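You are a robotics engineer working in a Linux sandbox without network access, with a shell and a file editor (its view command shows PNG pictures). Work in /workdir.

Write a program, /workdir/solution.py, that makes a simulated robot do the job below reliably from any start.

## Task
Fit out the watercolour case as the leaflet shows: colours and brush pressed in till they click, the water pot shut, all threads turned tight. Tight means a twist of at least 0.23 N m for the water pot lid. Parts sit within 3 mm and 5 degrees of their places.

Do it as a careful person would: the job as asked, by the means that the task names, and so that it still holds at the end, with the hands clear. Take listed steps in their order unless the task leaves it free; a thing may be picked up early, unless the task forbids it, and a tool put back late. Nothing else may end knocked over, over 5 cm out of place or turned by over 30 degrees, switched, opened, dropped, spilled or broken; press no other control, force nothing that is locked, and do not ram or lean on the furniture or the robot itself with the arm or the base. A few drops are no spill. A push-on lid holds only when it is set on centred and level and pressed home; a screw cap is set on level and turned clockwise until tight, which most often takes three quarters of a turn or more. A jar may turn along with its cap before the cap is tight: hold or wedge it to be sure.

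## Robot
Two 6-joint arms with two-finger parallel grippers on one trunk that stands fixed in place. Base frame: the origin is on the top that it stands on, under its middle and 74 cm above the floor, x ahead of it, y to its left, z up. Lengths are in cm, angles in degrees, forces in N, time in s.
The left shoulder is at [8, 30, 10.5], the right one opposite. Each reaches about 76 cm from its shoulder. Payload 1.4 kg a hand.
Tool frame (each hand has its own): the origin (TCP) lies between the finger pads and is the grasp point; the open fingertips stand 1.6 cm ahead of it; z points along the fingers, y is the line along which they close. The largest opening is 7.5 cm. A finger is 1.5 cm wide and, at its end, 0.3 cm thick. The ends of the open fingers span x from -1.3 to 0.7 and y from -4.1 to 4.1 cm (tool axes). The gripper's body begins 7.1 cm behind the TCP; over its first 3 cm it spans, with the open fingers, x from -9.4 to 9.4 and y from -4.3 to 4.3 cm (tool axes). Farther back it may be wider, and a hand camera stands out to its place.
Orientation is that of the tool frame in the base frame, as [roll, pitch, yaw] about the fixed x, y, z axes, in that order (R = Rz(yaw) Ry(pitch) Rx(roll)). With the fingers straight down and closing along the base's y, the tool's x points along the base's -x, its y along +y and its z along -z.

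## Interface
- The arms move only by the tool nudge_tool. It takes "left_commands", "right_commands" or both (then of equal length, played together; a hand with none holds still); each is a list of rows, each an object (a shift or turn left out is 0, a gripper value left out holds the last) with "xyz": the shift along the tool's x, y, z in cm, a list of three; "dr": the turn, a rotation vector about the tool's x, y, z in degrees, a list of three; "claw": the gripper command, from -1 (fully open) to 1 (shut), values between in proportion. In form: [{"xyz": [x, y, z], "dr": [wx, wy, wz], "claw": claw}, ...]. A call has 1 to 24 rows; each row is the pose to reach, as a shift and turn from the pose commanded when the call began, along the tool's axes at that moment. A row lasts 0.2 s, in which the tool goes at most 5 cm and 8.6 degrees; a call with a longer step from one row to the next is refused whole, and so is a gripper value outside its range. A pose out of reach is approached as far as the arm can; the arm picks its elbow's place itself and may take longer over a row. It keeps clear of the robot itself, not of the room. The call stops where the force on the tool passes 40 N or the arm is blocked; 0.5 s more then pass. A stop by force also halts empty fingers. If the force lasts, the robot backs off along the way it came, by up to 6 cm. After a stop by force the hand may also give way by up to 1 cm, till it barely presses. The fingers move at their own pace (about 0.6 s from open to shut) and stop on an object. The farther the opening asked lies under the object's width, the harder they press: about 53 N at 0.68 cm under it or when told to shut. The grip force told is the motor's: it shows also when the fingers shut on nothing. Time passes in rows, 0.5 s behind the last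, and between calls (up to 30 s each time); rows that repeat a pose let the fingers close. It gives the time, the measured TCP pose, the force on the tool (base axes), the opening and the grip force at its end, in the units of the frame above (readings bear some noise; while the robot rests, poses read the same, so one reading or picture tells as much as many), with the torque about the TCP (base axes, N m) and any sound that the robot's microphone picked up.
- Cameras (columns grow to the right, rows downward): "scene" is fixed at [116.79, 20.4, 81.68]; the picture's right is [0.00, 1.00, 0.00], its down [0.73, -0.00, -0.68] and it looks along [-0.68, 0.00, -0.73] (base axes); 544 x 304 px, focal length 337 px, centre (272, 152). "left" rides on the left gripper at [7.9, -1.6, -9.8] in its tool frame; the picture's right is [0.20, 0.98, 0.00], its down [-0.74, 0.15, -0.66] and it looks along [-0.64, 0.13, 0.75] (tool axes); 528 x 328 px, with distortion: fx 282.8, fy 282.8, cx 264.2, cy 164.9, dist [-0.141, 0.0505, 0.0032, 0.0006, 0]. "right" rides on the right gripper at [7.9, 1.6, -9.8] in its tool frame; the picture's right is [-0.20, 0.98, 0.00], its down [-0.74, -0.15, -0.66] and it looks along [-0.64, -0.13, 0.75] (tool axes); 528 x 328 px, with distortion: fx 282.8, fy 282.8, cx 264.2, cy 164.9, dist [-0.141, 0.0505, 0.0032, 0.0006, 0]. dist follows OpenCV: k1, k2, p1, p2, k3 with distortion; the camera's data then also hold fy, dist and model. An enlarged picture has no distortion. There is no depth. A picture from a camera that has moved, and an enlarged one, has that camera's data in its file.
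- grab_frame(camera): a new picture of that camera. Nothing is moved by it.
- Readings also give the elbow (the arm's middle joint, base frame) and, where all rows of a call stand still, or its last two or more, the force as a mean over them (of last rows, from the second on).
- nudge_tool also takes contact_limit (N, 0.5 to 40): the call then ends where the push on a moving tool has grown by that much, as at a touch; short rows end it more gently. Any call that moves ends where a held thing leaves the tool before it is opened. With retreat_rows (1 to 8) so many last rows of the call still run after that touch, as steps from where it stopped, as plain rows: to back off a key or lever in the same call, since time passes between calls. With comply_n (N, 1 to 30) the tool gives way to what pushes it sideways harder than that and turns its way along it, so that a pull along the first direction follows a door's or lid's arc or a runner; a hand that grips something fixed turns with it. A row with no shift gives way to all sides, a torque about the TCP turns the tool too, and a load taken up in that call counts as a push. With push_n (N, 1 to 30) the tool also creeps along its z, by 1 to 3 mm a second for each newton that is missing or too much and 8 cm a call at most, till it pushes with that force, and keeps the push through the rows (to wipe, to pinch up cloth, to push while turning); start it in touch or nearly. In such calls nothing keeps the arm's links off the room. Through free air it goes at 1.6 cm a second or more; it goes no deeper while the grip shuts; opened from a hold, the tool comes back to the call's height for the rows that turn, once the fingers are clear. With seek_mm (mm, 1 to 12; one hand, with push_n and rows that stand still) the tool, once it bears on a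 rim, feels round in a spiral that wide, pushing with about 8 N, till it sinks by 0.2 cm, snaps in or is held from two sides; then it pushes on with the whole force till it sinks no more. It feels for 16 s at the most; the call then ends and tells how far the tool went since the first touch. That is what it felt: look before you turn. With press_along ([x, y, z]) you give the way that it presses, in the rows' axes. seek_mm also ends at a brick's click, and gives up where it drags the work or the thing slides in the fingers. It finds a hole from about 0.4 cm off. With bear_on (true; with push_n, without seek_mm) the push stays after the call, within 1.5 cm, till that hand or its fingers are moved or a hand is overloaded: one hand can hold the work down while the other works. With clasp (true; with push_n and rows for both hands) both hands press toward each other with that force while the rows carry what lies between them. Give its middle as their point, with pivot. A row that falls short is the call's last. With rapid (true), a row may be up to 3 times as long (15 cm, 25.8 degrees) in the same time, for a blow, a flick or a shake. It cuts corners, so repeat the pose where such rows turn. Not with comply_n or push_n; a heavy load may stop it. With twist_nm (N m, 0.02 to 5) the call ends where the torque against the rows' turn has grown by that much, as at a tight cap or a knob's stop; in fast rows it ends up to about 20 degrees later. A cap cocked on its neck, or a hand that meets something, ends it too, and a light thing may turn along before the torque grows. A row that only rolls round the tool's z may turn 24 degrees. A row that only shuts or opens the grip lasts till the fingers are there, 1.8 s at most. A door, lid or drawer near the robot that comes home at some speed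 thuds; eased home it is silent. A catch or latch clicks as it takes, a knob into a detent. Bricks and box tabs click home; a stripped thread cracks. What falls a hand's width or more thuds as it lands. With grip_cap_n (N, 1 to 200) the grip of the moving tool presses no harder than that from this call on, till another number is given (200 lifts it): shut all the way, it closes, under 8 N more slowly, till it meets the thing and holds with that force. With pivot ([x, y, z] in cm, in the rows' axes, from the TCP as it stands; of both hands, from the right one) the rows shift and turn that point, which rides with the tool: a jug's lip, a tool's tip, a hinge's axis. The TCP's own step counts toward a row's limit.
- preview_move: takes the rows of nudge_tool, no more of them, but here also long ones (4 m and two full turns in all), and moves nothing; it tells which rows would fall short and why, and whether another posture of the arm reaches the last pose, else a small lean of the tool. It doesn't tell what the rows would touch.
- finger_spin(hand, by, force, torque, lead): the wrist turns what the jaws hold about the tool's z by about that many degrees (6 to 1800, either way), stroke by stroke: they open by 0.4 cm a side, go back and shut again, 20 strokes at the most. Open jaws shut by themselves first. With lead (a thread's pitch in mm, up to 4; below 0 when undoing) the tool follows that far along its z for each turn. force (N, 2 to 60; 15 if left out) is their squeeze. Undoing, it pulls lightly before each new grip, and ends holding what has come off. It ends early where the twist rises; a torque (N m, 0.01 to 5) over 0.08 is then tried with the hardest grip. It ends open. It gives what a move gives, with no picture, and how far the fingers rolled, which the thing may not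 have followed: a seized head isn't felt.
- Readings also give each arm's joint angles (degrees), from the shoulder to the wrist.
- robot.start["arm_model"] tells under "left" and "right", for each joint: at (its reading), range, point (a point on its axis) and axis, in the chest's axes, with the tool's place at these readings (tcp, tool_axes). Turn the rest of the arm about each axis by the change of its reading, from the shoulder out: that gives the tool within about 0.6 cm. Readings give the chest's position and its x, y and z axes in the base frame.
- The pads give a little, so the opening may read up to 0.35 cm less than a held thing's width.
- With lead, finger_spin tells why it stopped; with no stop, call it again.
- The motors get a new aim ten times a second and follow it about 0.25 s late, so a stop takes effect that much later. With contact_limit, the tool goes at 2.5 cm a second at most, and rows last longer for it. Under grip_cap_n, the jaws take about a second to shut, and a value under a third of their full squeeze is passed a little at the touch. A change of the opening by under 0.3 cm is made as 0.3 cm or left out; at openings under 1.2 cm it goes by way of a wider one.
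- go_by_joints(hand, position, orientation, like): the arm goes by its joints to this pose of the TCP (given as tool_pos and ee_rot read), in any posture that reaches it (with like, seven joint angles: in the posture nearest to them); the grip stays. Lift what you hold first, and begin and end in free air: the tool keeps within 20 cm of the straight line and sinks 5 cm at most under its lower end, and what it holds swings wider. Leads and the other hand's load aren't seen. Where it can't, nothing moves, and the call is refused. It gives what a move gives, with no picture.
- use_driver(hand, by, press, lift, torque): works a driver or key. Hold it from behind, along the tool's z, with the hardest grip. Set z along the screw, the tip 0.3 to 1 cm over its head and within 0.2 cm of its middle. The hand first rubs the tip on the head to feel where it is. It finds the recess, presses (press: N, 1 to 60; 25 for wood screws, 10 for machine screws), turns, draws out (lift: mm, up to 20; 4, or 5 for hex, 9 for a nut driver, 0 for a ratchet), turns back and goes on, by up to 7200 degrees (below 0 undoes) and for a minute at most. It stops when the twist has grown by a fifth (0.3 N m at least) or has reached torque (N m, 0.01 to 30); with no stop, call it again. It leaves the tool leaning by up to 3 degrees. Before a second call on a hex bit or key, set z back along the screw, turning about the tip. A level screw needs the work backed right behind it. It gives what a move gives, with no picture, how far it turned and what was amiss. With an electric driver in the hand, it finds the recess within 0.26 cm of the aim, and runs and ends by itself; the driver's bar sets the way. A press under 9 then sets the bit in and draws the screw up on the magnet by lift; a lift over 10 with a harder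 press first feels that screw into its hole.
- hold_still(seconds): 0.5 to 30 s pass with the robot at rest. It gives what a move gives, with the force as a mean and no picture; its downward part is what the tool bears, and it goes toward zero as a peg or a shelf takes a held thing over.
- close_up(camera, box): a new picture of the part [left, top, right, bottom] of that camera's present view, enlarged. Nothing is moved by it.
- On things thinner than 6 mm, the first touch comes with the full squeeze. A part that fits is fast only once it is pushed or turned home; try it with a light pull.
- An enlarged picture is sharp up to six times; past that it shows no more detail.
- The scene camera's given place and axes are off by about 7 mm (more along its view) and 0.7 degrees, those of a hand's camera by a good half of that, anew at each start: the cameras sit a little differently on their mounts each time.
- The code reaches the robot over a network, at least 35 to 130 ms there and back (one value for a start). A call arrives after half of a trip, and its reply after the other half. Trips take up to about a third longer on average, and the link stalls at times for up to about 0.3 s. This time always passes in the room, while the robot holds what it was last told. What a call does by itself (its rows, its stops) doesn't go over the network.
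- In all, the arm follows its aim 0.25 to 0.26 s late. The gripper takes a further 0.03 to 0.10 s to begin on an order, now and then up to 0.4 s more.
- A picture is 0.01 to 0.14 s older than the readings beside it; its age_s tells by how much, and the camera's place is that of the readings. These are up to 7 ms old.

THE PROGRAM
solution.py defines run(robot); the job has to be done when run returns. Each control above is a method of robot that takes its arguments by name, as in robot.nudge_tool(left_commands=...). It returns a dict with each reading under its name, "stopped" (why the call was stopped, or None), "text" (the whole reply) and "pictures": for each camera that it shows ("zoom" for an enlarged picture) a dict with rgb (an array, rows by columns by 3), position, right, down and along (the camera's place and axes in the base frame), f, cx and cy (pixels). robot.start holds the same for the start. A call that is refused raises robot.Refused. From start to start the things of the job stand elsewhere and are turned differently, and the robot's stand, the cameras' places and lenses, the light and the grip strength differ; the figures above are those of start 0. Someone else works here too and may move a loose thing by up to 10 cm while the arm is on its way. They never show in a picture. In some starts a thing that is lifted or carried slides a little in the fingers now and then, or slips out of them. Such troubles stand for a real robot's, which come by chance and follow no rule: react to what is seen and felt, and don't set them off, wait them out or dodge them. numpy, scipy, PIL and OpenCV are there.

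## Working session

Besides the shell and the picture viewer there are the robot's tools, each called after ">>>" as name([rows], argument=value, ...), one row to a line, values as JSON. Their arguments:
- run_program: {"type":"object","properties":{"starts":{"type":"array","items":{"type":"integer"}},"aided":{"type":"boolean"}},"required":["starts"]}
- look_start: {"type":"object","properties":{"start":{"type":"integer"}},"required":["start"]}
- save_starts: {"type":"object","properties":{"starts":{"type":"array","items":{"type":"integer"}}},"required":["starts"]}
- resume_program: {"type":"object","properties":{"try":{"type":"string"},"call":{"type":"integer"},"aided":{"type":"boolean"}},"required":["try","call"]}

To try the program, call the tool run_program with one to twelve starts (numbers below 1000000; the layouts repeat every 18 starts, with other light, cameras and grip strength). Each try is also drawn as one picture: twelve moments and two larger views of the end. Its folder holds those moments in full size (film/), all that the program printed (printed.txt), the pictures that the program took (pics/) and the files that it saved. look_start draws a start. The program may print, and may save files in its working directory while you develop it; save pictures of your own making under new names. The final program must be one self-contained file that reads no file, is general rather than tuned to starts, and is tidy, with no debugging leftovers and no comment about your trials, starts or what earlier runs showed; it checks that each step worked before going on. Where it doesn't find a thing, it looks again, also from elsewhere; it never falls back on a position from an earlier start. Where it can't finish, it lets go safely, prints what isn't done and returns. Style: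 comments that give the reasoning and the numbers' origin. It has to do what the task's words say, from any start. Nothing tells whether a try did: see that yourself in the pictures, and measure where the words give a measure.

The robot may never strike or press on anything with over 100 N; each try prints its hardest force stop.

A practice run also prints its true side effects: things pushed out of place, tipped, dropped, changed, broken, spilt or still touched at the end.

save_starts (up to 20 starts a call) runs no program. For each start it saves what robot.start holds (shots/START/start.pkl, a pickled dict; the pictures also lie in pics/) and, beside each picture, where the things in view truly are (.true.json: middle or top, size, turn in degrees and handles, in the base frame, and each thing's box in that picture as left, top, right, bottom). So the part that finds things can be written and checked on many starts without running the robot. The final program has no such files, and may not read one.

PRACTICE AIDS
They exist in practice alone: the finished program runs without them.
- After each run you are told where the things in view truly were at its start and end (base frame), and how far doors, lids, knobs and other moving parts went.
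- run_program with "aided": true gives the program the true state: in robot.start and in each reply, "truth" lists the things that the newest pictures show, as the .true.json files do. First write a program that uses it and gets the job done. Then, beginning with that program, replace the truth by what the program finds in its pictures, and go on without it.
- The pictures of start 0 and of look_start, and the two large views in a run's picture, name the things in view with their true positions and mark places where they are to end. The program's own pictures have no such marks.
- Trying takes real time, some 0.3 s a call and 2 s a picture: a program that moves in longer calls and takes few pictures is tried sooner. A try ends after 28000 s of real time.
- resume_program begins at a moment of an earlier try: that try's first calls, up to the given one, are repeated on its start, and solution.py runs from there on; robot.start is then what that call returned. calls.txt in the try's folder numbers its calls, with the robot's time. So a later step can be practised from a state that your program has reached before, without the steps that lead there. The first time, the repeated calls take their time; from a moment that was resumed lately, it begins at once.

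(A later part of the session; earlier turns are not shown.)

```bash
cd /workdir; sed -n 800,1200p solution.py
```

```text
def distance(points, obstacle):
    to_box, half, radius, margin = obstacle
    d = np.abs(carry(to_box, points)) - half
    across = np.hypot(np.maximum(d[..., 0], 0), np.maximum(d[..., 1], 0)) - radius
    across += np.minimum(np.maximum(d[..., 0], d[..., 1]), 0)
    return (np.hypot(np.maximum(across, 0), np.maximum(d[..., 2], 0))
            + np.minimum(np.maximum(across, d[..., 2]), 0) - margin)


class Space:
    """What one arm, with a given opening and load, has to keep clear of."""

    def __init__(self, hand, opening, obstacles, other, load=None):
        self.side, self.base, self.obstacles = hand.side, hand.base, obstacles
        self.other_arm = other and arm_balls(other.base, other.q, hand_balls(other.side, other.opening))
        self.balls = hand_balls(hand.side, opening)
        self.fine = 12  # the balls that do the work, and so may come close
        if load is not None:
            self.balls, self.fine = np.concatenate([load, self.balls]), 12 + len(load)

    def gaps(self, q):
        """For each posture, the clearance of the fingertips with the load, and of the rest."""
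        q = np.atleast_2d(q)
        result = np.full((2, len(q)), -99.0)
        valid = np.flatnonzero(leeway(q) >= 0)
        for part in np.array_split(valid, len(valid) // 500 + 1) if len(valid) else ():
            points, radii = arm_balls(self.base, q[part], self.balls)
            gap = points[..., 2].copy()
            for obstacle in self.obstacles + [MAST]:
                gap = np.minimum(gap, distance(points, obstacle))
            for side, column in COLUMNS.items():
                n = len(self.balls) if side == self.side else len(radii)
                for obstacle in column:
                    gap[:, :n] = np.minimum(gap[:, :n], distance(points[:, :n], obstacle))
            # Its own upper arm is in the way of the hand when the arm is folded.
            n = len(self.balls)
            own = norm(points[:, :n, None] - points[:, None, -3:], axis=-1).min(-1) - 3.5
            gap[:, :n] = np.minimum(gap[:, :n], own)
            if self.other_arm and norm(points[:, ::4, None] - self.other_arm[0][::3], axis=-1).min() < 30:
                centres, sizes = self.other_arm
                gap = np.minimum(gap, (norm(points[:, :, None] - centres, axis=-1) - sizes).min(-1))
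            gap -= radii
            result[:, part] = gap[:, :self.fine].min(1), gap[:, self.fine:].min(1)
        return result

    def gap(self, q):
        return self.gaps(q).min(0)

    def dense(self, corners):
        """A way through these postures, in steps of 3 degrees at the most."""
        way = [corners[0][None]]
        for a, b in zip(corners, corners[1:]):
            way.append(np.linspace(a, b, int(np.abs(b - a).max() / 3) + 2)[1:])
        return np.concatenate(way)

    def route(self, start, goal, margin):
        """A way between two postures that keeps the margin. Where an end of it lies closer to
        something than that, the way has to draw off from there steadily."""
        ends = np.array([start, goal])
        tips, end_gaps = forward(self.base, ends)[:, :3, 3], self.gaps(ends)

        def clear(way):
            away = norm(forward(self.base, way)[:, None, :3, 3] - tips, axis=-1)
            need = (end_gaps[:, None] - 0.3 + 0.15 * away).min(-1)
            return (self.gaps(way) >= np.minimum(need, margin)).all()

        straight = self.dense([start, goal])
        arch = np.sin(np.linspace(0, np.pi, len(straight)))[:, None] ** 0.7 * UP
        for height in (0, 2, 4, 7, 11):
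            way = inverse(self.base, shifted(forward(self.base, straight), height * arch))
            way = straight if height == 0 else self.dense(way) if way[:, 2].min() > min(*ends[:, 2], 45) - 1 else None
            if way is not None and clear(way):
                return way
        # Else two trees of postures grow toward each other. They stay between the waist angles
        # of the ends, give or take 12 degrees, and fold the arm rather than stretch it, since
        # furniture beside the table is not known.
        low = np.maximum(np.minimum(*ends) - [12, 50, 30, 60, 30, 60], LOWEST + 4)
        high = np.minimum(np.maximum(*ends) + [12, 5, 40, 30, 30, 60], HIGHEST - 4)
        rng = np.random.default_rng(0)
        trees, weight = ([[start]], [[goal]]), np.array([1, 1, 1, 0.6, 0.5, 0.3])

        def grow(tree, toward, step):
            branch = tree[norm((np.array([b[-1] for b in tree]) - toward) * weight, axis=1).argmin()]
            move = toward - branch[-1]
            new = branch[-1] + move * min(1, step / max(norm(move * weight), 1e-6))
            if clear(self.dense([branch[-1], new])):
                tree.append(branch + [new])
                return True
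            return False

        for turn in range(1500):
            one, other = trees[turn % 2], trees[1 - turn % 2]
            if grow(one, rng.uniform(low, high), rng.uniform(8, 30)) and grow(other, one[-1][-1], 999):
                corners, way = trees[0][-1] + trees[1][-1][-2::-1], [start]
                while len(corners) > 1:
                    far = next(k for k in range(len(corners) - 1, 0, -1)
                               if k == 1 or clear(self.dense([corners[0], corners[k]])))
                    corners = corners[far:]
                    way.append(corners[0])
                return self.dense(way)
        raise Trouble("no clear way for the arm")


# ======================================================================================
# Moving a hand. The joints stop short of their aim by their friction, and the motors' readings
# are off by some degrees; both are learnt while the program runs.
# ======================================================================================

def plain(values):
    return [float(v) for v in values]


# What sets the true arm apart from its readings, with the likely values and their spreads: each
# joint's zero, the sag of four joints under gravity, each joint's play, the camera's mount (shift
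# and turn), and the stand (height, roll, pitch). The waist's zero only turns the whole map.
ZERO, SAG, PLAY, MOUNT, STAND = (slice(a, b) for a, b in itertools.pairwise((0, 6, 10, 16, 22, 25)))
LIKELY = np.r_[[0] * 6, [0.3] * 4, -0.14, -0.06, -0.02, -0.11, -0.14, -0.1, [0] * 9]
SPREAD = np.r_[0, [2.5] * 5, [0.6] * 4, [0.1] * 6, [0.35] * 3, [0.5] * 3, 0.4, 0.7, 0.7]
HOME = np.array([0.0, 25, 75, 80, 0, 0])  # the posture that the arms start in
STIFFNESS = np.radians([80, 80, 80, 10, 10, 10])  # N m for a degree of each joint, from touches


def gravity_levers(q):
    """The weight's torque on shoulder, elbow, wrist pitch and wrist yaw, scaled to about 1."""
    shoulder, elbow, wrist, T = links(pose(), q)
    hand, out = carry(T, [-4.4, 0, -11]), heading(q[..., 0])
    s, e, w, h = ((p * out).sum(-1) for p in (shoulder, elbow, wrist, hand))
    return np.stack([(h + 0.7 * w + 1.2 * e - 2.9 * s) / 100, (h + 0.7 * w - 1.7 * e) / 50, (h - w) / 12,
                     ((hand - wrist) * np.cross(UP, out)).sum(-1) / 6], -1)


def joint_errors(errors, read, sense):
    """True less read joint angles; sense tells which way each joint has moved last."""
    result = errors[ZERO] + errors[PLAY] * sense + 0 * read
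    result[..., 1:5] += errors[SAG] * gravity_levers(read)
    return result


def true_base(errors, side):
    """Where the arm with these errors has to stand for its TCP to be read right in the home
    posture, as it is on this robot."""
    height, roll, pitch = errors[STAND]
    base = pose(p=WAIST[side]) @ twist([0, 0, height, roll, pitch, 0])
    off = forward(base, HOME + joint_errors(errors, HOME, 0)) - forward(pose(p=WAIST[side]), HOME)
    return shifted(base, -off[:3, 3] * [1, 1, 0])


class Link:
    """The robot's controls. Any reply may bring sounds, and brings the readings of both hands."""

    def __init__(self, robot):
        self.robot, self.start, self.hands = robot, robot.start, []
        self.clicks = 0  # how many parts are clicked in: one snaps as it goes home, and pops if it comes out

    def __getattr__(self, control):
        def call(**arguments):
            try:
                reply = getattr(self.robot, control)(**arguments)
            except self.robot.Refused as refusal:
                raise Trouble(f"the robot refused: {refusal}")
            heard = "".join(line for line in reply["text"].splitlines() if line.startswith("heard"))
            self.clicks += heard.count("snap") + heard.count("click") - heard.count("pop")
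            for hand in self.hands:
                if hand.side + "_joint angles" in reply:
                    hand.take(reply)
            return reply
        return call


class Hand:
    def __init__(self, robot, side):
        self.robot, self.side = robot, side
        self.errors, self.nominal = LIKELY.copy(), pose(p=WAIST[side])
        self.frame = np.eye(4)  # from this arm's map to the one in use
        # How far each joint trails its aim when it has moved up, and down.
        self.lag = np.array([[0.4, 1.05, 0.9, 1.3, 1.1, 0.95], [0.4, 1.4, 1.2, 1.3, 1.1, 0.95]])
        self.aim, self.read, self.sense = None, None, np.zeros(6)
        self.take(robot.start)
        robot.hands.append(self)
        self.mount = inv(self.read_pose) @ View(robot.start["pictures"][side]).T
        self.grip = 1 - self.opening / 3.75

    def take(self, reply):
        """Note the readings of a reply."""
        self.reply, before = reply, self.read
        turn = Rotation.from_euler("xyz", reply[self.side + "_ee_rot"], degrees=True).as_matrix()
        self.read_pose = pose(turn, reply[self.side + "_tool_pos"])
        j, s = reply[self.side + "_joint angles"], MIRROR[self.side]
        self.read = np.array([s * j[0], j[1], j[3], j[4], s * (j[5] - 90), s * j[6]])
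        fine = inverse(self.nominal, self.read_pose)  # the pose is told with more digits
        if np.abs(fine - self.read).max() < 0.2:
            self.read = fine
        if before is not None:
            self.sense = np.clip(self.sense + (self.read - before) / 0.12, -1, 1)
        self.opening = reply[self.side + "_gripper_width"]

    @property
    def base(self):
        return self.frame @ true_base(self.errors, self.side)

    @property
    def q(self):
        """The true joint angles."""
        return self.read + joint_errors(self.errors, self.read, self.sense)

    @property
    def pose(self):
        return forward(self.base, self.q)

    def camera(self, errors, read, sense):
        true = read + joint_errors(errors, read, sense)
        return forward(self.frame @ true_base(errors, self.side), true) @ self.mount @ twist(errors[MOUNT])

    def fit(self, sights, split):
        """The errors with which these sights of the case (readings, senses, its pose in the camera's
        frame) agree best, if it was moved before the one numbered split. Gives the misfit, split,
        the errors, and the case's first and last pose."""
        read, sense, seen = (np.array(column) for column in zip(*sights))
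        ends = (self.camera(self.errors, read, sense) @ seen)[[0, -1]]
        ends, count = level(ends[:, 0, 3], ends[:, 1, 3], 0, yaw_of(ends)), len(LIKELY)

        def unpack(x):
            dx, dy, turn = x[count:].reshape(2, 3).T
            cases = (ends @ level(dx, dy, 0, turn))[(np.arange(len(sights)) >= split).astype(int)]
            return LIKELY + SPREAD * x[:count], cases

        def misses(x):
            errors, cases = unpack(x)
            off = untwist(inv(cases) @ self.camera(errors, read, sense) @ seen)
            scatter = [0.1, 0.1, 0.1, 0.25, 0.25, 0.25]  # of the case's pose in one picture
            return np.r_[x[:count], x[count:] / 100, (off / scatter).ravel()]

        result = least_squares(misses, np.zeros(count + 6), loss="soft_l1")
        errors, cases = unpack(result.x)
        return result.cost + 8 * (split > 0), split, errors, cases[0], cases[-1]

    def look(self):
        """A picture, with the camera's true pose."""
        view = View(self.robot.grab_frame(camera=self.side)["pictures"][self.side])
        view.T = self.camera(self.errors, self.read, self.sense)
        return view

    def anchor(self):
        """Rows count from the commanded pose, which can't be read: set it to a known one. The robot
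        refuses that close to its other hand; the readings then have to do, till learn finds them off."""
        T = self.read_pose
        angles = Rotation.from_matrix(T[:3, :3]).as_euler("xyz", degrees=True)
        with contextlib.suppress(Trouble):
            self.robot.go_by_joints(hand=self.side, position=plain(T[:3, 3]), orientation=plain(angles),
                                    like=plain(self.reply[self.side + "_joint angles"]))
        self.aim = T

    def command(self, aims):
        """Command the motors to these angles in turn; tells why it stopped, if it did."""
        if self.aim is None:
            self.anchor()
        poses, way = forward(self.nominal, np.clip(aims, LOWEST + 0.3, HIGHEST - 0.3)), []
        for a, b in zip([self.aim, *poses], poses):
            step = untwist(inv(a) @ b)
            count = int(max(norm(step[:3]) / 4.9, norm(step[3:]) / 8.4)) + 1  # a row's limits
            way += list(between(a, b, np.arange(1, count + 1) / count))
        for k in range(0, len(way), 24):
            part = way[k:k + 24]
            rows = [{"xyz": plain(s[:3]), "dr": plain(s[3:]), "claw": float(np.clip(self.grip, -1, 1))}
                    for s in untwist(inv(self.aim) @ np.array(part))]
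            stopped = self.robot.nudge_tool(**{self.side + "_commands": rows})["stopped"]
            self.aim = None if stopped else part[-1]
            if stopped:
                return stopped
        return None

    @property
    def aims(self):
        """The angles that the motors are commanded to."""
        if self.aim is None:
            self.anchor()
        aims = inverse(self.nominal, self.aim)
        return self.read if np.isnan(aims).any() else aims

    def lags(self, q):
        """The same in this posture: the shoulder's friction grows with the weight that it bears."""
        return self.lag * [1, 0.3 + 1.17 * abs(gravity_levers(q)[0]), 1, 1, 1, 1]

    def follow(self, way, pace=1.0, press=0.0):
        """Move through these true postures, each joint led by its lag and its play; with press,
        bear down with that force (N) on the way."""
        way = np.concatenate([self.q[None], np.atleast_2d(way)])
        poses = forward(self.base, way)
        steps = untwist(inv(poses[:-1]) @ poses[1:])
        # At pace 1 a row takes three quarters of its limits, and turns no joint by over 8 degrees.
        rows = np.max([norm(steps[:, :3], axis=1) / 3.6, norm(steps[:, 3:], axis=1) / 6.5,
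                       np.abs(np.diff(way, axis=0)).max(1) / 8], axis=0)
        # The real joints differ from the model's by the base's shift, most of all at a stretch. If that
        # difference changes by over 0.7 degrees a row, the hand strays from its readings by centimetres.
        drift = np.nan_to_num(np.abs(np.diff(inverse(self.nominal, poses) - way, axis=0)), nan=1.5).max(1)
        rows = np.r_[0, np.cumsum(np.maximum(rows / pace, drift / 0.4) + 1e-6)]
        marks = np.linspace(0, rows[-1], int(rows[-1]) + 2)[1:]
        at, sense, moved, aims = self.q, self.sense, np.zeros(6, bool), []
        for q in np.stack([np.interp(marks, rows, joint) for joint in way.T], -1):
            moves = np.abs(q - at) > 0.08
            sense, at, moved = np.where(moves, np.sign(q - at), sense), np.where(moves, q, at), moved | moves
            wanted = q - joint_errors(self.errors, q - joint_errors(self.errors, q, sense), sense)
            # A joint that is to stay is aimed at the middle of its friction, where it won't creep.
            up, down = self.lags(q)
            aims.append(wanted + np.where(moved, np.where(sense > 0, up, -down), (up - down) / 2))
            if press:
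                aims[-1] += self.strain(q, -press * UP)
        stopped = self.command(np.array(aims + aims[-1:]))
        self.sense = np.where(moved, sense, self.sense)
        self.miss = np.where(moved, wanted - self.read, 0)
        return stopped

    def learn(self):
        """After a move through free air, take in by how much the joints missed. Near its own body
        and at full stretch the robot departs from the command and takes long to come to rest; that
        says nothing about friction, and the commanded pose is then unknown."""
        if np.abs(self.miss).max() > 1.6:
            self.robot.hold_still(seconds=2)
            self.aim = None
        elif 35 < self.read[2] < 130:
            miss = 0.5 * np.clip(self.miss, -0.5, 0.5)
            self.lag = np.clip(self.lag + [miss * (self.sense > 0), -miss * (self.sense < 0)], 0.1, 2.5)

    def room(self, Q):
        """How far postures are from the joints' ends, and from an elbow so straight that it is unsteady."""
        real = inverse(self.nominal, forward(self.base, Q))
        return np.minimum(leeway(Q), np.nan_to_num(np.minimum(Q, real)[..., 2]) - 22)

    def reaches(self, poses):
        """Whether the robot would let the tool go through these poses."""
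        Q = inverse(self.base, poses)
        aims = forward(self.nominal, Q - joint_errors(self.errors, Q, 0))
        if self.aim is None:
            self.anchor()
        rows = [{"xyz": plain(s[:3]), "dr": plain(s[3:])} for s in untwist(inv(self.aim) @ aims)]
        return "every row is in reach" in self.robot.preview_move(**{self.side + "_commands": rows})["text"]

    def line(self, goal):
        """The postures on the TCP's straight way to a pose."""
        step = untwist(inv(self.pose) @ goal)
        count = int(max(norm(step[:3]), norm(step[3:]) / 3)) + 1
        way = inverse(self.base, between(self.pose, goal, np.arange(1, count + 1) / count))
        if leeway(way).min() < 0:
            raise Trouble("the way leaves the arm's reach")
        return way

    def move(self, goal, pace=0.5):
        """Go straight to a pose, through free air."""
        if self.follow(self.line(goal), pace):
            raise Trouble("the hand met something: " + self.reply["stopped"])
        self.learn()

    def settle(self, goal, within=0.1):
        """The same, and again until the TCP is that near; tells how near it got. A joint that sticks
        may then jump by a degree or two, so each further try asks for less."""
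        for slack in (1, 1, 1.3, 2, 3, 3):
            self.move(goal)
            if norm(self.pose[:3, 3] - goal[:3, 3]) < slack * within:
                break
        return norm(self.pose[:3, 3] - goal[:3, 3])

    def strain(self, q, forces):
        """A joint is a spring: how far past its place it is to be aimed for a force (N, base axes)."""
        return np.degrees(forces @ jacobian(self.base, q)[:3]) / 100 / STIFFNESS

    def bear(self, forces):
        """With the tool on something, exert these forces in turn, over and above the joints' friction."""
        beyond = self.strain(self.q, np.array(forces))
        return self.command(self.read + beyond + np.clip(beyond / 0.3, -1, 1) * self.lags(self.q).mean(0))

    def relax(self):
        """Stop pressing."""
        self.command(self.read + (self.lag[:1] - self.lag[1:]) / 2)

    def set_opening(self, opening):
        self.grip = 1 - opening / 3.75
        self.command([self.aims])


# ======================================================================================
# Knowing where things are
# ======================================================================================

TUCKED = np.array([0, -20, 108, 80, 0, 0])  # a posture with the hand 18 cm out from the waist and as high


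class World:
    """The robot's hands, and the poses of the things by their names."""

    def __init__(self, robot):
        self.robot = Link(robot)
        self.hands = {side: Hand(self.robot, side) for side in MIRROR}
        self.hand, self.other = self.hands.values()
        self.things, self.doubts, self.lost_at = {}, {}, {}
        self.brush_height = REST_HEIGHT  # till it has been taken off its rest
        self.round = ["lid", "pot"]  # till they make up the shut pot
        self.seated = set()  # what is in its place in the case
        self.held, self.in_hand = None, None  # the name of what the hand holds, and its pose in the tool frame
        self.view, self.seen = None, set()  # the hand's last picture, and the parts in it
```

```bash
cd /workdir; sed -n 1200,1560p solution.py
```

```text
        self.view, self.seen = None, set()  # the hand's last picture, and the parts in it
        self.scene_error, self.table = np.eye(4), None

    # ---------------------------------------------------------------- moving about

    @contextlib.contextmanager
    def other_hand(self):
        """Work with the other hand for a while."""
        self.hand, self.other, held, self.held = self.other, self.hand, self.held, None
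        try:
            yield self.hand
        finally:
            self.hand, self.other, self.held = self.other, self.hand, held

    def space(self, opening=None, without=(), loaded=True):
        obstacles = [s for name, T in self.things.items() if name not in without for s in solids_of(name, T)]
        load = None
        if self.held and loaded:
            load = balls_of(self.held)
            load[:, :3] = carry(self.in_hand, load[:, :3])
        return Space(self.hand, self.hand.opening if opening is None else opening, obstacles,
                     None if "other arm" in without else self.other, load)

    def travel(self, q, margin=2.0):
        """Go to a posture by a clear way."""
        if leeway(q) < 0:
            raise Trouble("a place is out of the arm's reach")
        if self.hand.follow(self.space().route(self.hand.q, q, margin)):
            raise Trouble("the arm was stopped: " + self.hand.reply["stopped"])
        self.hand.learn()

    def tuck(self):
        """Fold the arm up, and turn it off the case if it is near."""
        hand = self.hand
        Q = TUCKED + np.outer(np.arange(-110, 111, 10), np.eye(6)[0])
        beside = self.things["case"][:3, 3] + [0, -10 * np.sign(WAIST[hand.side][1]), 0]
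        away = norm((forward(hand.base, Q)[:, :3, 3] - beside)[:, :2], axis=1)
        cost = 0.1 * np.abs(Q[:, 0] - hand.q[0]) + 10 * np.maximum(4 - self.space().gap(Q), 0) - np.minimum(away, 32)
        self.travel(Q[cost.argmin()], 3.0)

    def lookouts(self, point, distances, margin):
        """Clear postures that have the point in the camera's view, and how slantwise (degrees)."""
        hand = self.hand
        a, t, d = grid(np.arange(-100, 101, 25), [-20, 0, 15, 30, 45], distances)
        rolled = grid([-15, 0, 15], [30, 45, 60], [-90, -60, 60, 90], distances)
        turn, tilt, roll, away = np.c_[[a, t, 0 * a, d], rolled]
        T = tool(np.zeros(3), bearing(point - WAIST[hand.side]) + turn, tilt, roll)
        # This line of sight passes over the fingertips and lies in the picture's upper half.
        sight = np.array([-0.39, -0.1 * MIRROR[hand.side], 0.92])
        T[:, :3, 3] = point - (T[:, :3, :3] @ (CAMERA_IN_TOOL[hand.side] + away[:, None] * sight)[..., None])[..., 0]
        Q, slant = inverse(hand.base, T), np.degrees(np.arccos(-(T[:, :3, :3] @ sight)[:, 2]))
        good = (hand.room(Q) > 6) & (self.space().gap(Q) > margin)
        return Q[good], slant[good]

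    def face(self, point, distances=(20, 26, 32), avoid=()):
        """Go to a handy posture, unlike those to avoid, that has a point in view; tells whether there is one."""
        for margin, reach in ((2.5, distances), (1.0, (*distances, 38, 46))):
            Q, slant = self.lookouts(point, reach, margin)
            if len(Q):
                eyes = carry(forward(self.hand.base, Q), CAMERA_IN_TOOL[self.hand.side])
                cost = np.abs(slant - 20) + 0.1 * norm(Q - self.hand.q, axis=1) + norm(eyes - point, axis=1)
                for q in avoid:
                    cost += np.maximum(60 - norm(Q - q, axis=1), 0)
                self.travel(Q[cost.argmin()])
                return True
        return False

    # ---------------------------------------------------------------- looking

    def hidden_from(self, view):
        """A test whether a point is out of the view's sight, or in a place where no loose part
        can be: the leaflet and the case's wells carry pictures of the parts."""
        screen, board = (solids_of(name, self.things[name])[0] for name in ("leaflet", "case"))

        def hidden(point):
            sight = np.linspace(point, view.eye, int(min(norm(view.eye - point), 200)) + 2)
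            return (distance(sight, screen).min() < -1 or distance(point * [1, 1, 0], board) < 0.3
                    or norm(point - WAIST[self.hand.side]) > 90)
        return hidden

    def lost_on_case(self, view):
        """The lost parts that a view shows on the case. Only their size in a near picture tells the
        blocks' height, and sets them apart from the wells' labels, which seem to lie under the table."""
        lost, board = self.lost_at.keys() - self.seated, solids_of("case", self.things["case"])[0]

        def elsewhere(point):
            return distance(point * [1, 1, 0], board) > 1.5

        found = []
        if lost & set(COLOURS):
            found += find_blocks(view, lambda p: elsewhere(p) or norm(p - view.eye) > 38, fallen=True)
        if "brush" in lost:
            found += find_brush(view, elsewhere, BRUSH_SEAT[2])
        return [(name, T, misfit + 1) for name, T, misfit in found if name in lost and T[2, 3] > 0.4]

    def note(self, views):
        """Note the loose parts that the views show; gives their names."""
        found, seen = [], set()
        for view in views:
            hidden = self.hidden_from(view)
            for name, T, misfit in (find_blocks(view, hidden) + find_round(view, hidden, self.round, self.things)
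                                    + find_brush(view, hidden, self.brush_height) + self.lost_on_case(view)):
                # Mistakes come with few pixels to the cm, from afar or aslant: 1 at 20 cm, 3 at 45.
                sight = view.eye - T[:3, 3]
                if name in self.things and norm(self.things[name][:2, 3] - T[:2, 3]) < 2.1:
                    misfit = min(misfit, 0.5)  # two sightings agree on it
                found.append((misfit + 10 * norm(sight) / sight[2] / view.scale(T[:3, 3]), name, T))
        for doubt, name, T in sorted(found, key=lambda f: f[0]):
            # A sighting replaces what was known of that part and of that spot, unless it is much the poorer.
            old = [n for n in LOOSE if n in self.things and (n == name or norm(self.things[n][:2, 3] - T[:2, 3]) < 2.1)]
            if (name != self.held and not {name, *old} & (seen | self.seated)
                    and all(doubt < self.doubts.get(n, 9) + 0.7 for n in old)):
                for other in old:
                    del self.things[other]
                self.things[name], self.doubts[name] = T, doubt
                seen.add(name)
        if "brush" in seen and self.brush_height:
            self.things["rest"] = upright(self.things["brush"])
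        return seen

    def look(self):
        """Take a picture with the hand, and note the parts in it."""
        self.view = self.hand.look()
        self.seen = self.note([self.view])

    def search(self, name, *instead):
        """Look for a part, till it or one of the others shows: where it was last, with the fixed
        camera, then all round with the hand."""
        def missing():
            return self.things.keys().isdisjoint({name, *instead})

        if name in self.things:
            self.lost_at[name] = self.things.pop(name)[:3, 3] * [1, 1, 0]
        near = self.lost_at.get(name, self.things["case"][:3, 3])
        far = 44 if name == "brush" else 33  # the whole of it has to be in the picture
        if name in self.lost_at and self.face(near + UP, (far - 5, far)):
            self.look()
        if missing():
            self.note(self.scene_tiles(self.scene_view()))
        # The parts lie within 50 cm of the case, in front of the leaflet.
        spots = around(self.things["case"], 48, 8)[:, :3, 3] + UP
        away = norm(spots - WAIST[self.hand.side], axis=1)
        spots = spots[(away > 12) & (away < 78) & (spots[:, 0] > 3) & (self.over_table(spots) > -14)
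                      & (norm(spots - self.things["case"][:3, 3], axis=1) < 50)
                      & (carry(inv(self.things["leaflet"]), spots)[:, 1] < 6)]
        while missing() and len(spots):
            k = norm(spots - near, axis=1).argmin()
            spot, spots = spots[k], np.delete(spots, k, 0)
            if self.face(spot, (far - 5, far)):
                self.look()
                view = self.view
                open_view = view.pixels(spots)[:, 1] < 0.55 * view.size[1]  # the fingers hide the lower part
                spots = spots[~(view.shows(spots, 45) & open_view & (norm(spots - view.eye, axis=1) < far + 9))]
        if missing():
            raise Trouble(f"the {name} is nowhere to be seen")

    def move_case(self, T):
        for name in self.things.keys() & self.seated:
            self.things[name] = T @ inv(self.things["case"]) @ self.things[name]
        self.things["case"] = T

    def see_case(self, view):
        """Note the case's pose from a close view; tells whether that worked."""
        wells, sizes = well_colours(self.seated)
        case, score = find_case(view, self.things["case"], 1.2, 2.5, self.seated)
        anywhere, best = find_case(view, self.things["case"], 12, 30, self.seated)
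        moved = best > max(score + 1, 3)
        case = anywhere if moved else self.things["case"]
        shown = view.shows(carry(case, wells), 8)
        if shown.sum() < 2:
            return False
        fit = fit_patches(view, case, wells[shown], sizes[shown], (0.5, 0.5, 0.12, 0.3, 0.3, 2), 9 if moved else 7)
        if fit.agree.sum() < 30:
            return False
        self.move_case(fit.T)
        return True

    def look_at_case(self):
        """Find the case from above, and with the fixed camera if it is no longer there."""
        tried = []
        for _ in range(3):
            self.move_case(upright(self.things["case"]))
            wells = carry(self.things["case"], WELLS["pink"])
            if self.face(wells, (24, 30), tried) and self.see_case(self.hand.look()):
                return
            tried.append(self.hand.q)
            case, score = find_case(self.scene_view(), self.things["case"], 20, 45, self.seated)
            if score > 2.4:
                self.move_case(case)
        raise Trouble("the case is not found")

    def see_leaflet(self):
        """Find the leaflet anew, with the hand's camera and the fixed one."""
        views = []
        if self.face(carry(self.things["leaflet"], [0, 4, 8]), (32, 40)):
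            views.append(self.hand.look())
        leaflet, match = find_leaflet(views + [self.scene_view()], around(self.things["leaflet"], 6, 1, 15, 3))
        if match > 0.4:
            self.things["leaflet"] = leaflet

    def scene_view(self, box=None):
        """The fixed camera's picture, or an enlarged part of it, with the arms marked."""
        if box is None:
            view = View(self.robot.grab_frame(camera="scene")["pictures"]["scene"])
        else:
            view = View(self.robot.close_up(camera="scene", box=[int(v) for v in box])["pictures"]["zoom"])
        view.T = self.scene_error @ view.T
        for hand in self.hands.values():
            view.block(*arm_balls(hand.base, hand.q, hand_balls(hand.side, hand.opening)))
        return view

    def scene_tiles(self, scene):
        """Enlarged pictures, at 8 pixels per cm, of what the arm can reach; they overlap."""
        size = scene.size * min(scene.scale(self.things["case"][:3, 3]) / 8, 0.6)
        counts = np.ceil((scene.size - 0.2 * size) / (0.8 * size)).astype(int)
        tiles = []
        for corner in itertools.product(*(np.linspace(0, s, n) for s, n in zip(scene.size - size, counts))):
            spots = scene.on_plane(corner + size * np.array(grid([0.2, 0.5, 0.8], [0.2, 0.5, 0.8])).T, 0)
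            if ((norm(spots - WAIST[self.hand.side], axis=1) < 75) & (spots[:, 0] > 8)).any():
                tiles.append(self.scene_view([*corner, *(corner + size)]))
        return tiles

    # ---------------------------------------------------------------- the start

    def sight_of_case(self, view, guess):
        """The case's pose in the frame of a camera that is not calibrated yet, or None. Each degree
        that it looks higher than is read distorts a slanting view by 3 %, so try several."""
        read, tries = view.T, []
        across = heading(bearing(guess[:3, 3] - view.eye) + 90)
        for nod in range(-8, 9, 2):
            view.T = twist([*view.eye, *(nod * across)]) @ pose(read[:3, :3])
            tries.append((*find_case(view, guess, 14, 30, self.seated), view.T))
        case, score, view.T = max(tries, key=lambda t: t[1])
        fit = fit_patches(view, case, *well_colours(self.seated), (1.5, 1.5, 1.5, 5, 5, 5), 9)
        # From afar only a third of the thin rims may show, but all the colours; chance gives under 1.
        return inv(view.T) @ fit.T if score * fit.share > 1.8 else None

    def calibrate(self):
        """Look at the case from postures that differ as much as they can, and fit the arm's errors
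        such that all pictures agree on a case that lies on the table. Gives the pictures, and the
        case's first and last pose in this arm's map."""
        hand, last = self.hand, self.things["case"]
        for distances, steepest in (((20, 24, 28), 48), ((22, 28, 36, 44), 62)):
            Q, slant = self.lookouts(carry(last, np.mean(list(WELLS.values()), axis=0)), distances, 3.5)
            Q, weight = Q[slant < steepest], np.array([2, 2, 2, 1, 1, 0.5])
            if len(Q) >= 20:
                break
        if len(Q) < 7:
            raise Trouble("no room to look at the case")
        chosen = [Q[norm(Q - np.median(Q, axis=0), axis=1).argmin()]]
        while len(chosen) < min(len(Q), 12):
            chosen.append(Q[norm((Q[:, None] - np.array(chosen)) * weight, axis=2).min(1).argmax()])
        sights, views, spare, chosen, split = [], [], chosen[7:], chosen[:7], 0
        while len(sights) < 7 + 2 * (split > 0) and chosen + spare and (sights or len(chosen) > 2):
            pool = chosen or spare
            self.travel(pool.pop(norm(np.array(pool) - hand.q, axis=1).argmin() if sights else 0), 3.0)
            self.robot.hold_still(seconds=0.5)  # till the errors are known, the moves can't be paced by them
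            view = hand.look()
            if (case := self.sight_of_case(view, last)) is not None:
                sights.append((hand.read, hand.sense, case))
                views.append(view)
                # Someone may move the case meanwhile: try that between any two of the pictures.
                _, split, hand.errors, first, last = min(
                    (hand.fit(sights, split) for split in range(len(sights))), key=lambda f: f[0])
        if len(sights) < 5:
            raise Trouble("the hand's camera does not find the case")
        for view, (read, sense, _) in zip(views, sights):
            view.T = hand.camera(hand.errors, read, sense)
        return views, first, last

    def survey(self):
        """Find the things with the fixed camera, then with the arm that is nearer to the case."""
        self.scene_error = np.eye(4)
        scene = self.scene_view()
        # The camera's mount is off; the foot plates show by what angle.
        right, down = np.degrees(find_foot_plates(scene) / scene.f)
        self.scene_error = scene.T @ twist([0, 0, 0, down, -right, 0]) @ inv(scene.T)
        scene.T = self.scene_error @ scene.T
        case = find_case(scene, level(35, 0), 50, 180)[0]
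        self.hand, self.other = sorted(self.hands.values(), key=lambda h: norm(case[:3, 3] - WAIST[h.side]))
        # The leaflet stands about 24 cm behind the case; only if it isn't there, search the whole table.
        leaflet, match = find_leaflet([scene], around(case @ level(5, 24), 16, 2, 30, 6))
        if match < 0.4:
            leaflet = find_leaflet([scene], around(level(35, 0), 54, 3, 180, 12))[0]
        self.things = {"case": case, "leaflet": leaflet}
        self.note(self.scene_tiles(scene))
        with self.other_hand():
            self.tuck()
        views, first, self.things["case"] = self.calibrate()
        # The fixed camera is off by more than the hand's, unless the case was moved in between.
        if norm(first[:3, 3] - case[:3, 3]) < 2.5:
            shift = pose(p=first[:3, 3] - case[:3, 3])
            self.things.update({name: shift @ T for name, T in self.things.items() if name != "case"})
            self.scene_error, scene.T = shift @ self.scene_error, shift @ scene.T
        # The arms have moved, so the fixed camera now sees other parts of the leaflet.
        guesses = around(self.things["leaflet"], 10, 2, 18, 6)
        self.things["leaflet"] = find_leaflet([scene, self.scene_view()], guesses)[0]
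        self.note(views)
        self.outline_table()
        for name in COLOURS + ["brush"] + self.round:
            if name not in self.things:
                with contextlib.suppress(Trouble):
                    self.search(name)
        self.outline_table()

    def over_table(self, points):
        """How far points lie inside the known part of the table."""
        return np.array([cv2.pointPolygonTest(self.table, plain(p[:2]), True) for p in points])

    def outline_table(self):
        """The table's edges are not known, but between the things that stand on it there is table."""
        corners = np.array(grid([-0.5, 0.5], [-0.5, 0.5], [0])).T
        self.table = cv2.convexHull(np.concatenate(
            [[T[:3, 3] for T in self.things.values()], carry(self.things["case"], corners * BOARD)]
            + [at + corners * [*FOOT_PLATE, 0] for at in WAIST.values()])[:, :2].astype(np.float32))


# ======================================================================================
# Taking things and setting them down
# ======================================================================================

def grasp(azimuth, tilt, height):
    """Tool poses in a thing's frame: the pads on its middle, the fingertips this high over its foot."""
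    T = tool(np.zeros(3), azimuth, tilt)
    lowest = (carry(T, FINGER[:, :3])[..., 2] - FINGER[:, 3]).min(-1)
    T[..., :3, 3] = -carry(T, [0, 0, 0.95])
    T[..., 2, 3] = height - lowest
    return T


def grasps_of(name):
    """The ways to grip a thing: tool poses in its frame, and its width between the fingers."""
    tilts = np.arange(-25, 56, 5)
    if name in COLOURS:
        # A block goes 0.5 cm into its well, and the fingertips have to stay clear of the board.
        azimuth, tilt = grid([0, 90, 180, 270], tilts)
        return grasp(azimuth, tilt, 0.9), np.where(azimuth % 180, BLOCK[0], BLOCK[1])
    if name == "brush":
        # The hand may also lean round its axis, till the lower finger nears the board.
        azimuth, tilt, lean = grid([0, 180], tilts, [0, -13, 13, -26, 26])
        axis = pose(p=UP * BRUSH_RADIUS)
        return axis @ pose(rot(0, lean)) @ inv(axis) @ grasp(azimuth, tilt, 0.12), 0 * tilt + 2 * BRUSH_RADIUS
    azimuth, tilt = grid(np.arange(0, 360, 15), tilts)
    if name == "pot":
        return grasp(azimuth, tilt, 2.0), 0 * tilt + 2 * POT_RADIUS
    return grasp(azimuth, tilt, HEIGHTS[name] - LID_HEIGHT + 0.3), 0 * tilt + 2 * LID_RADIUS


def touches(point, azimuth, tilt, roll):
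    """Tool poses in which the shut fingertips rest on a point."""
    T = tool(np.zeros(3), azimuth, tilt, roll)
    tips = carry(T, [[x, y, 1.45] for x in (-0.35, 0.55) for y in (-0.25, 0.25)])
    T[..., :3, 3] = point - np.concatenate([tips[..., :2].mean(-2), tips[..., 2:].min(-2)], -1)
    return T


def tilt_of(T):
    return lean_of(T @ pose(FINGERS_DOWN))


class Handler(World):
```

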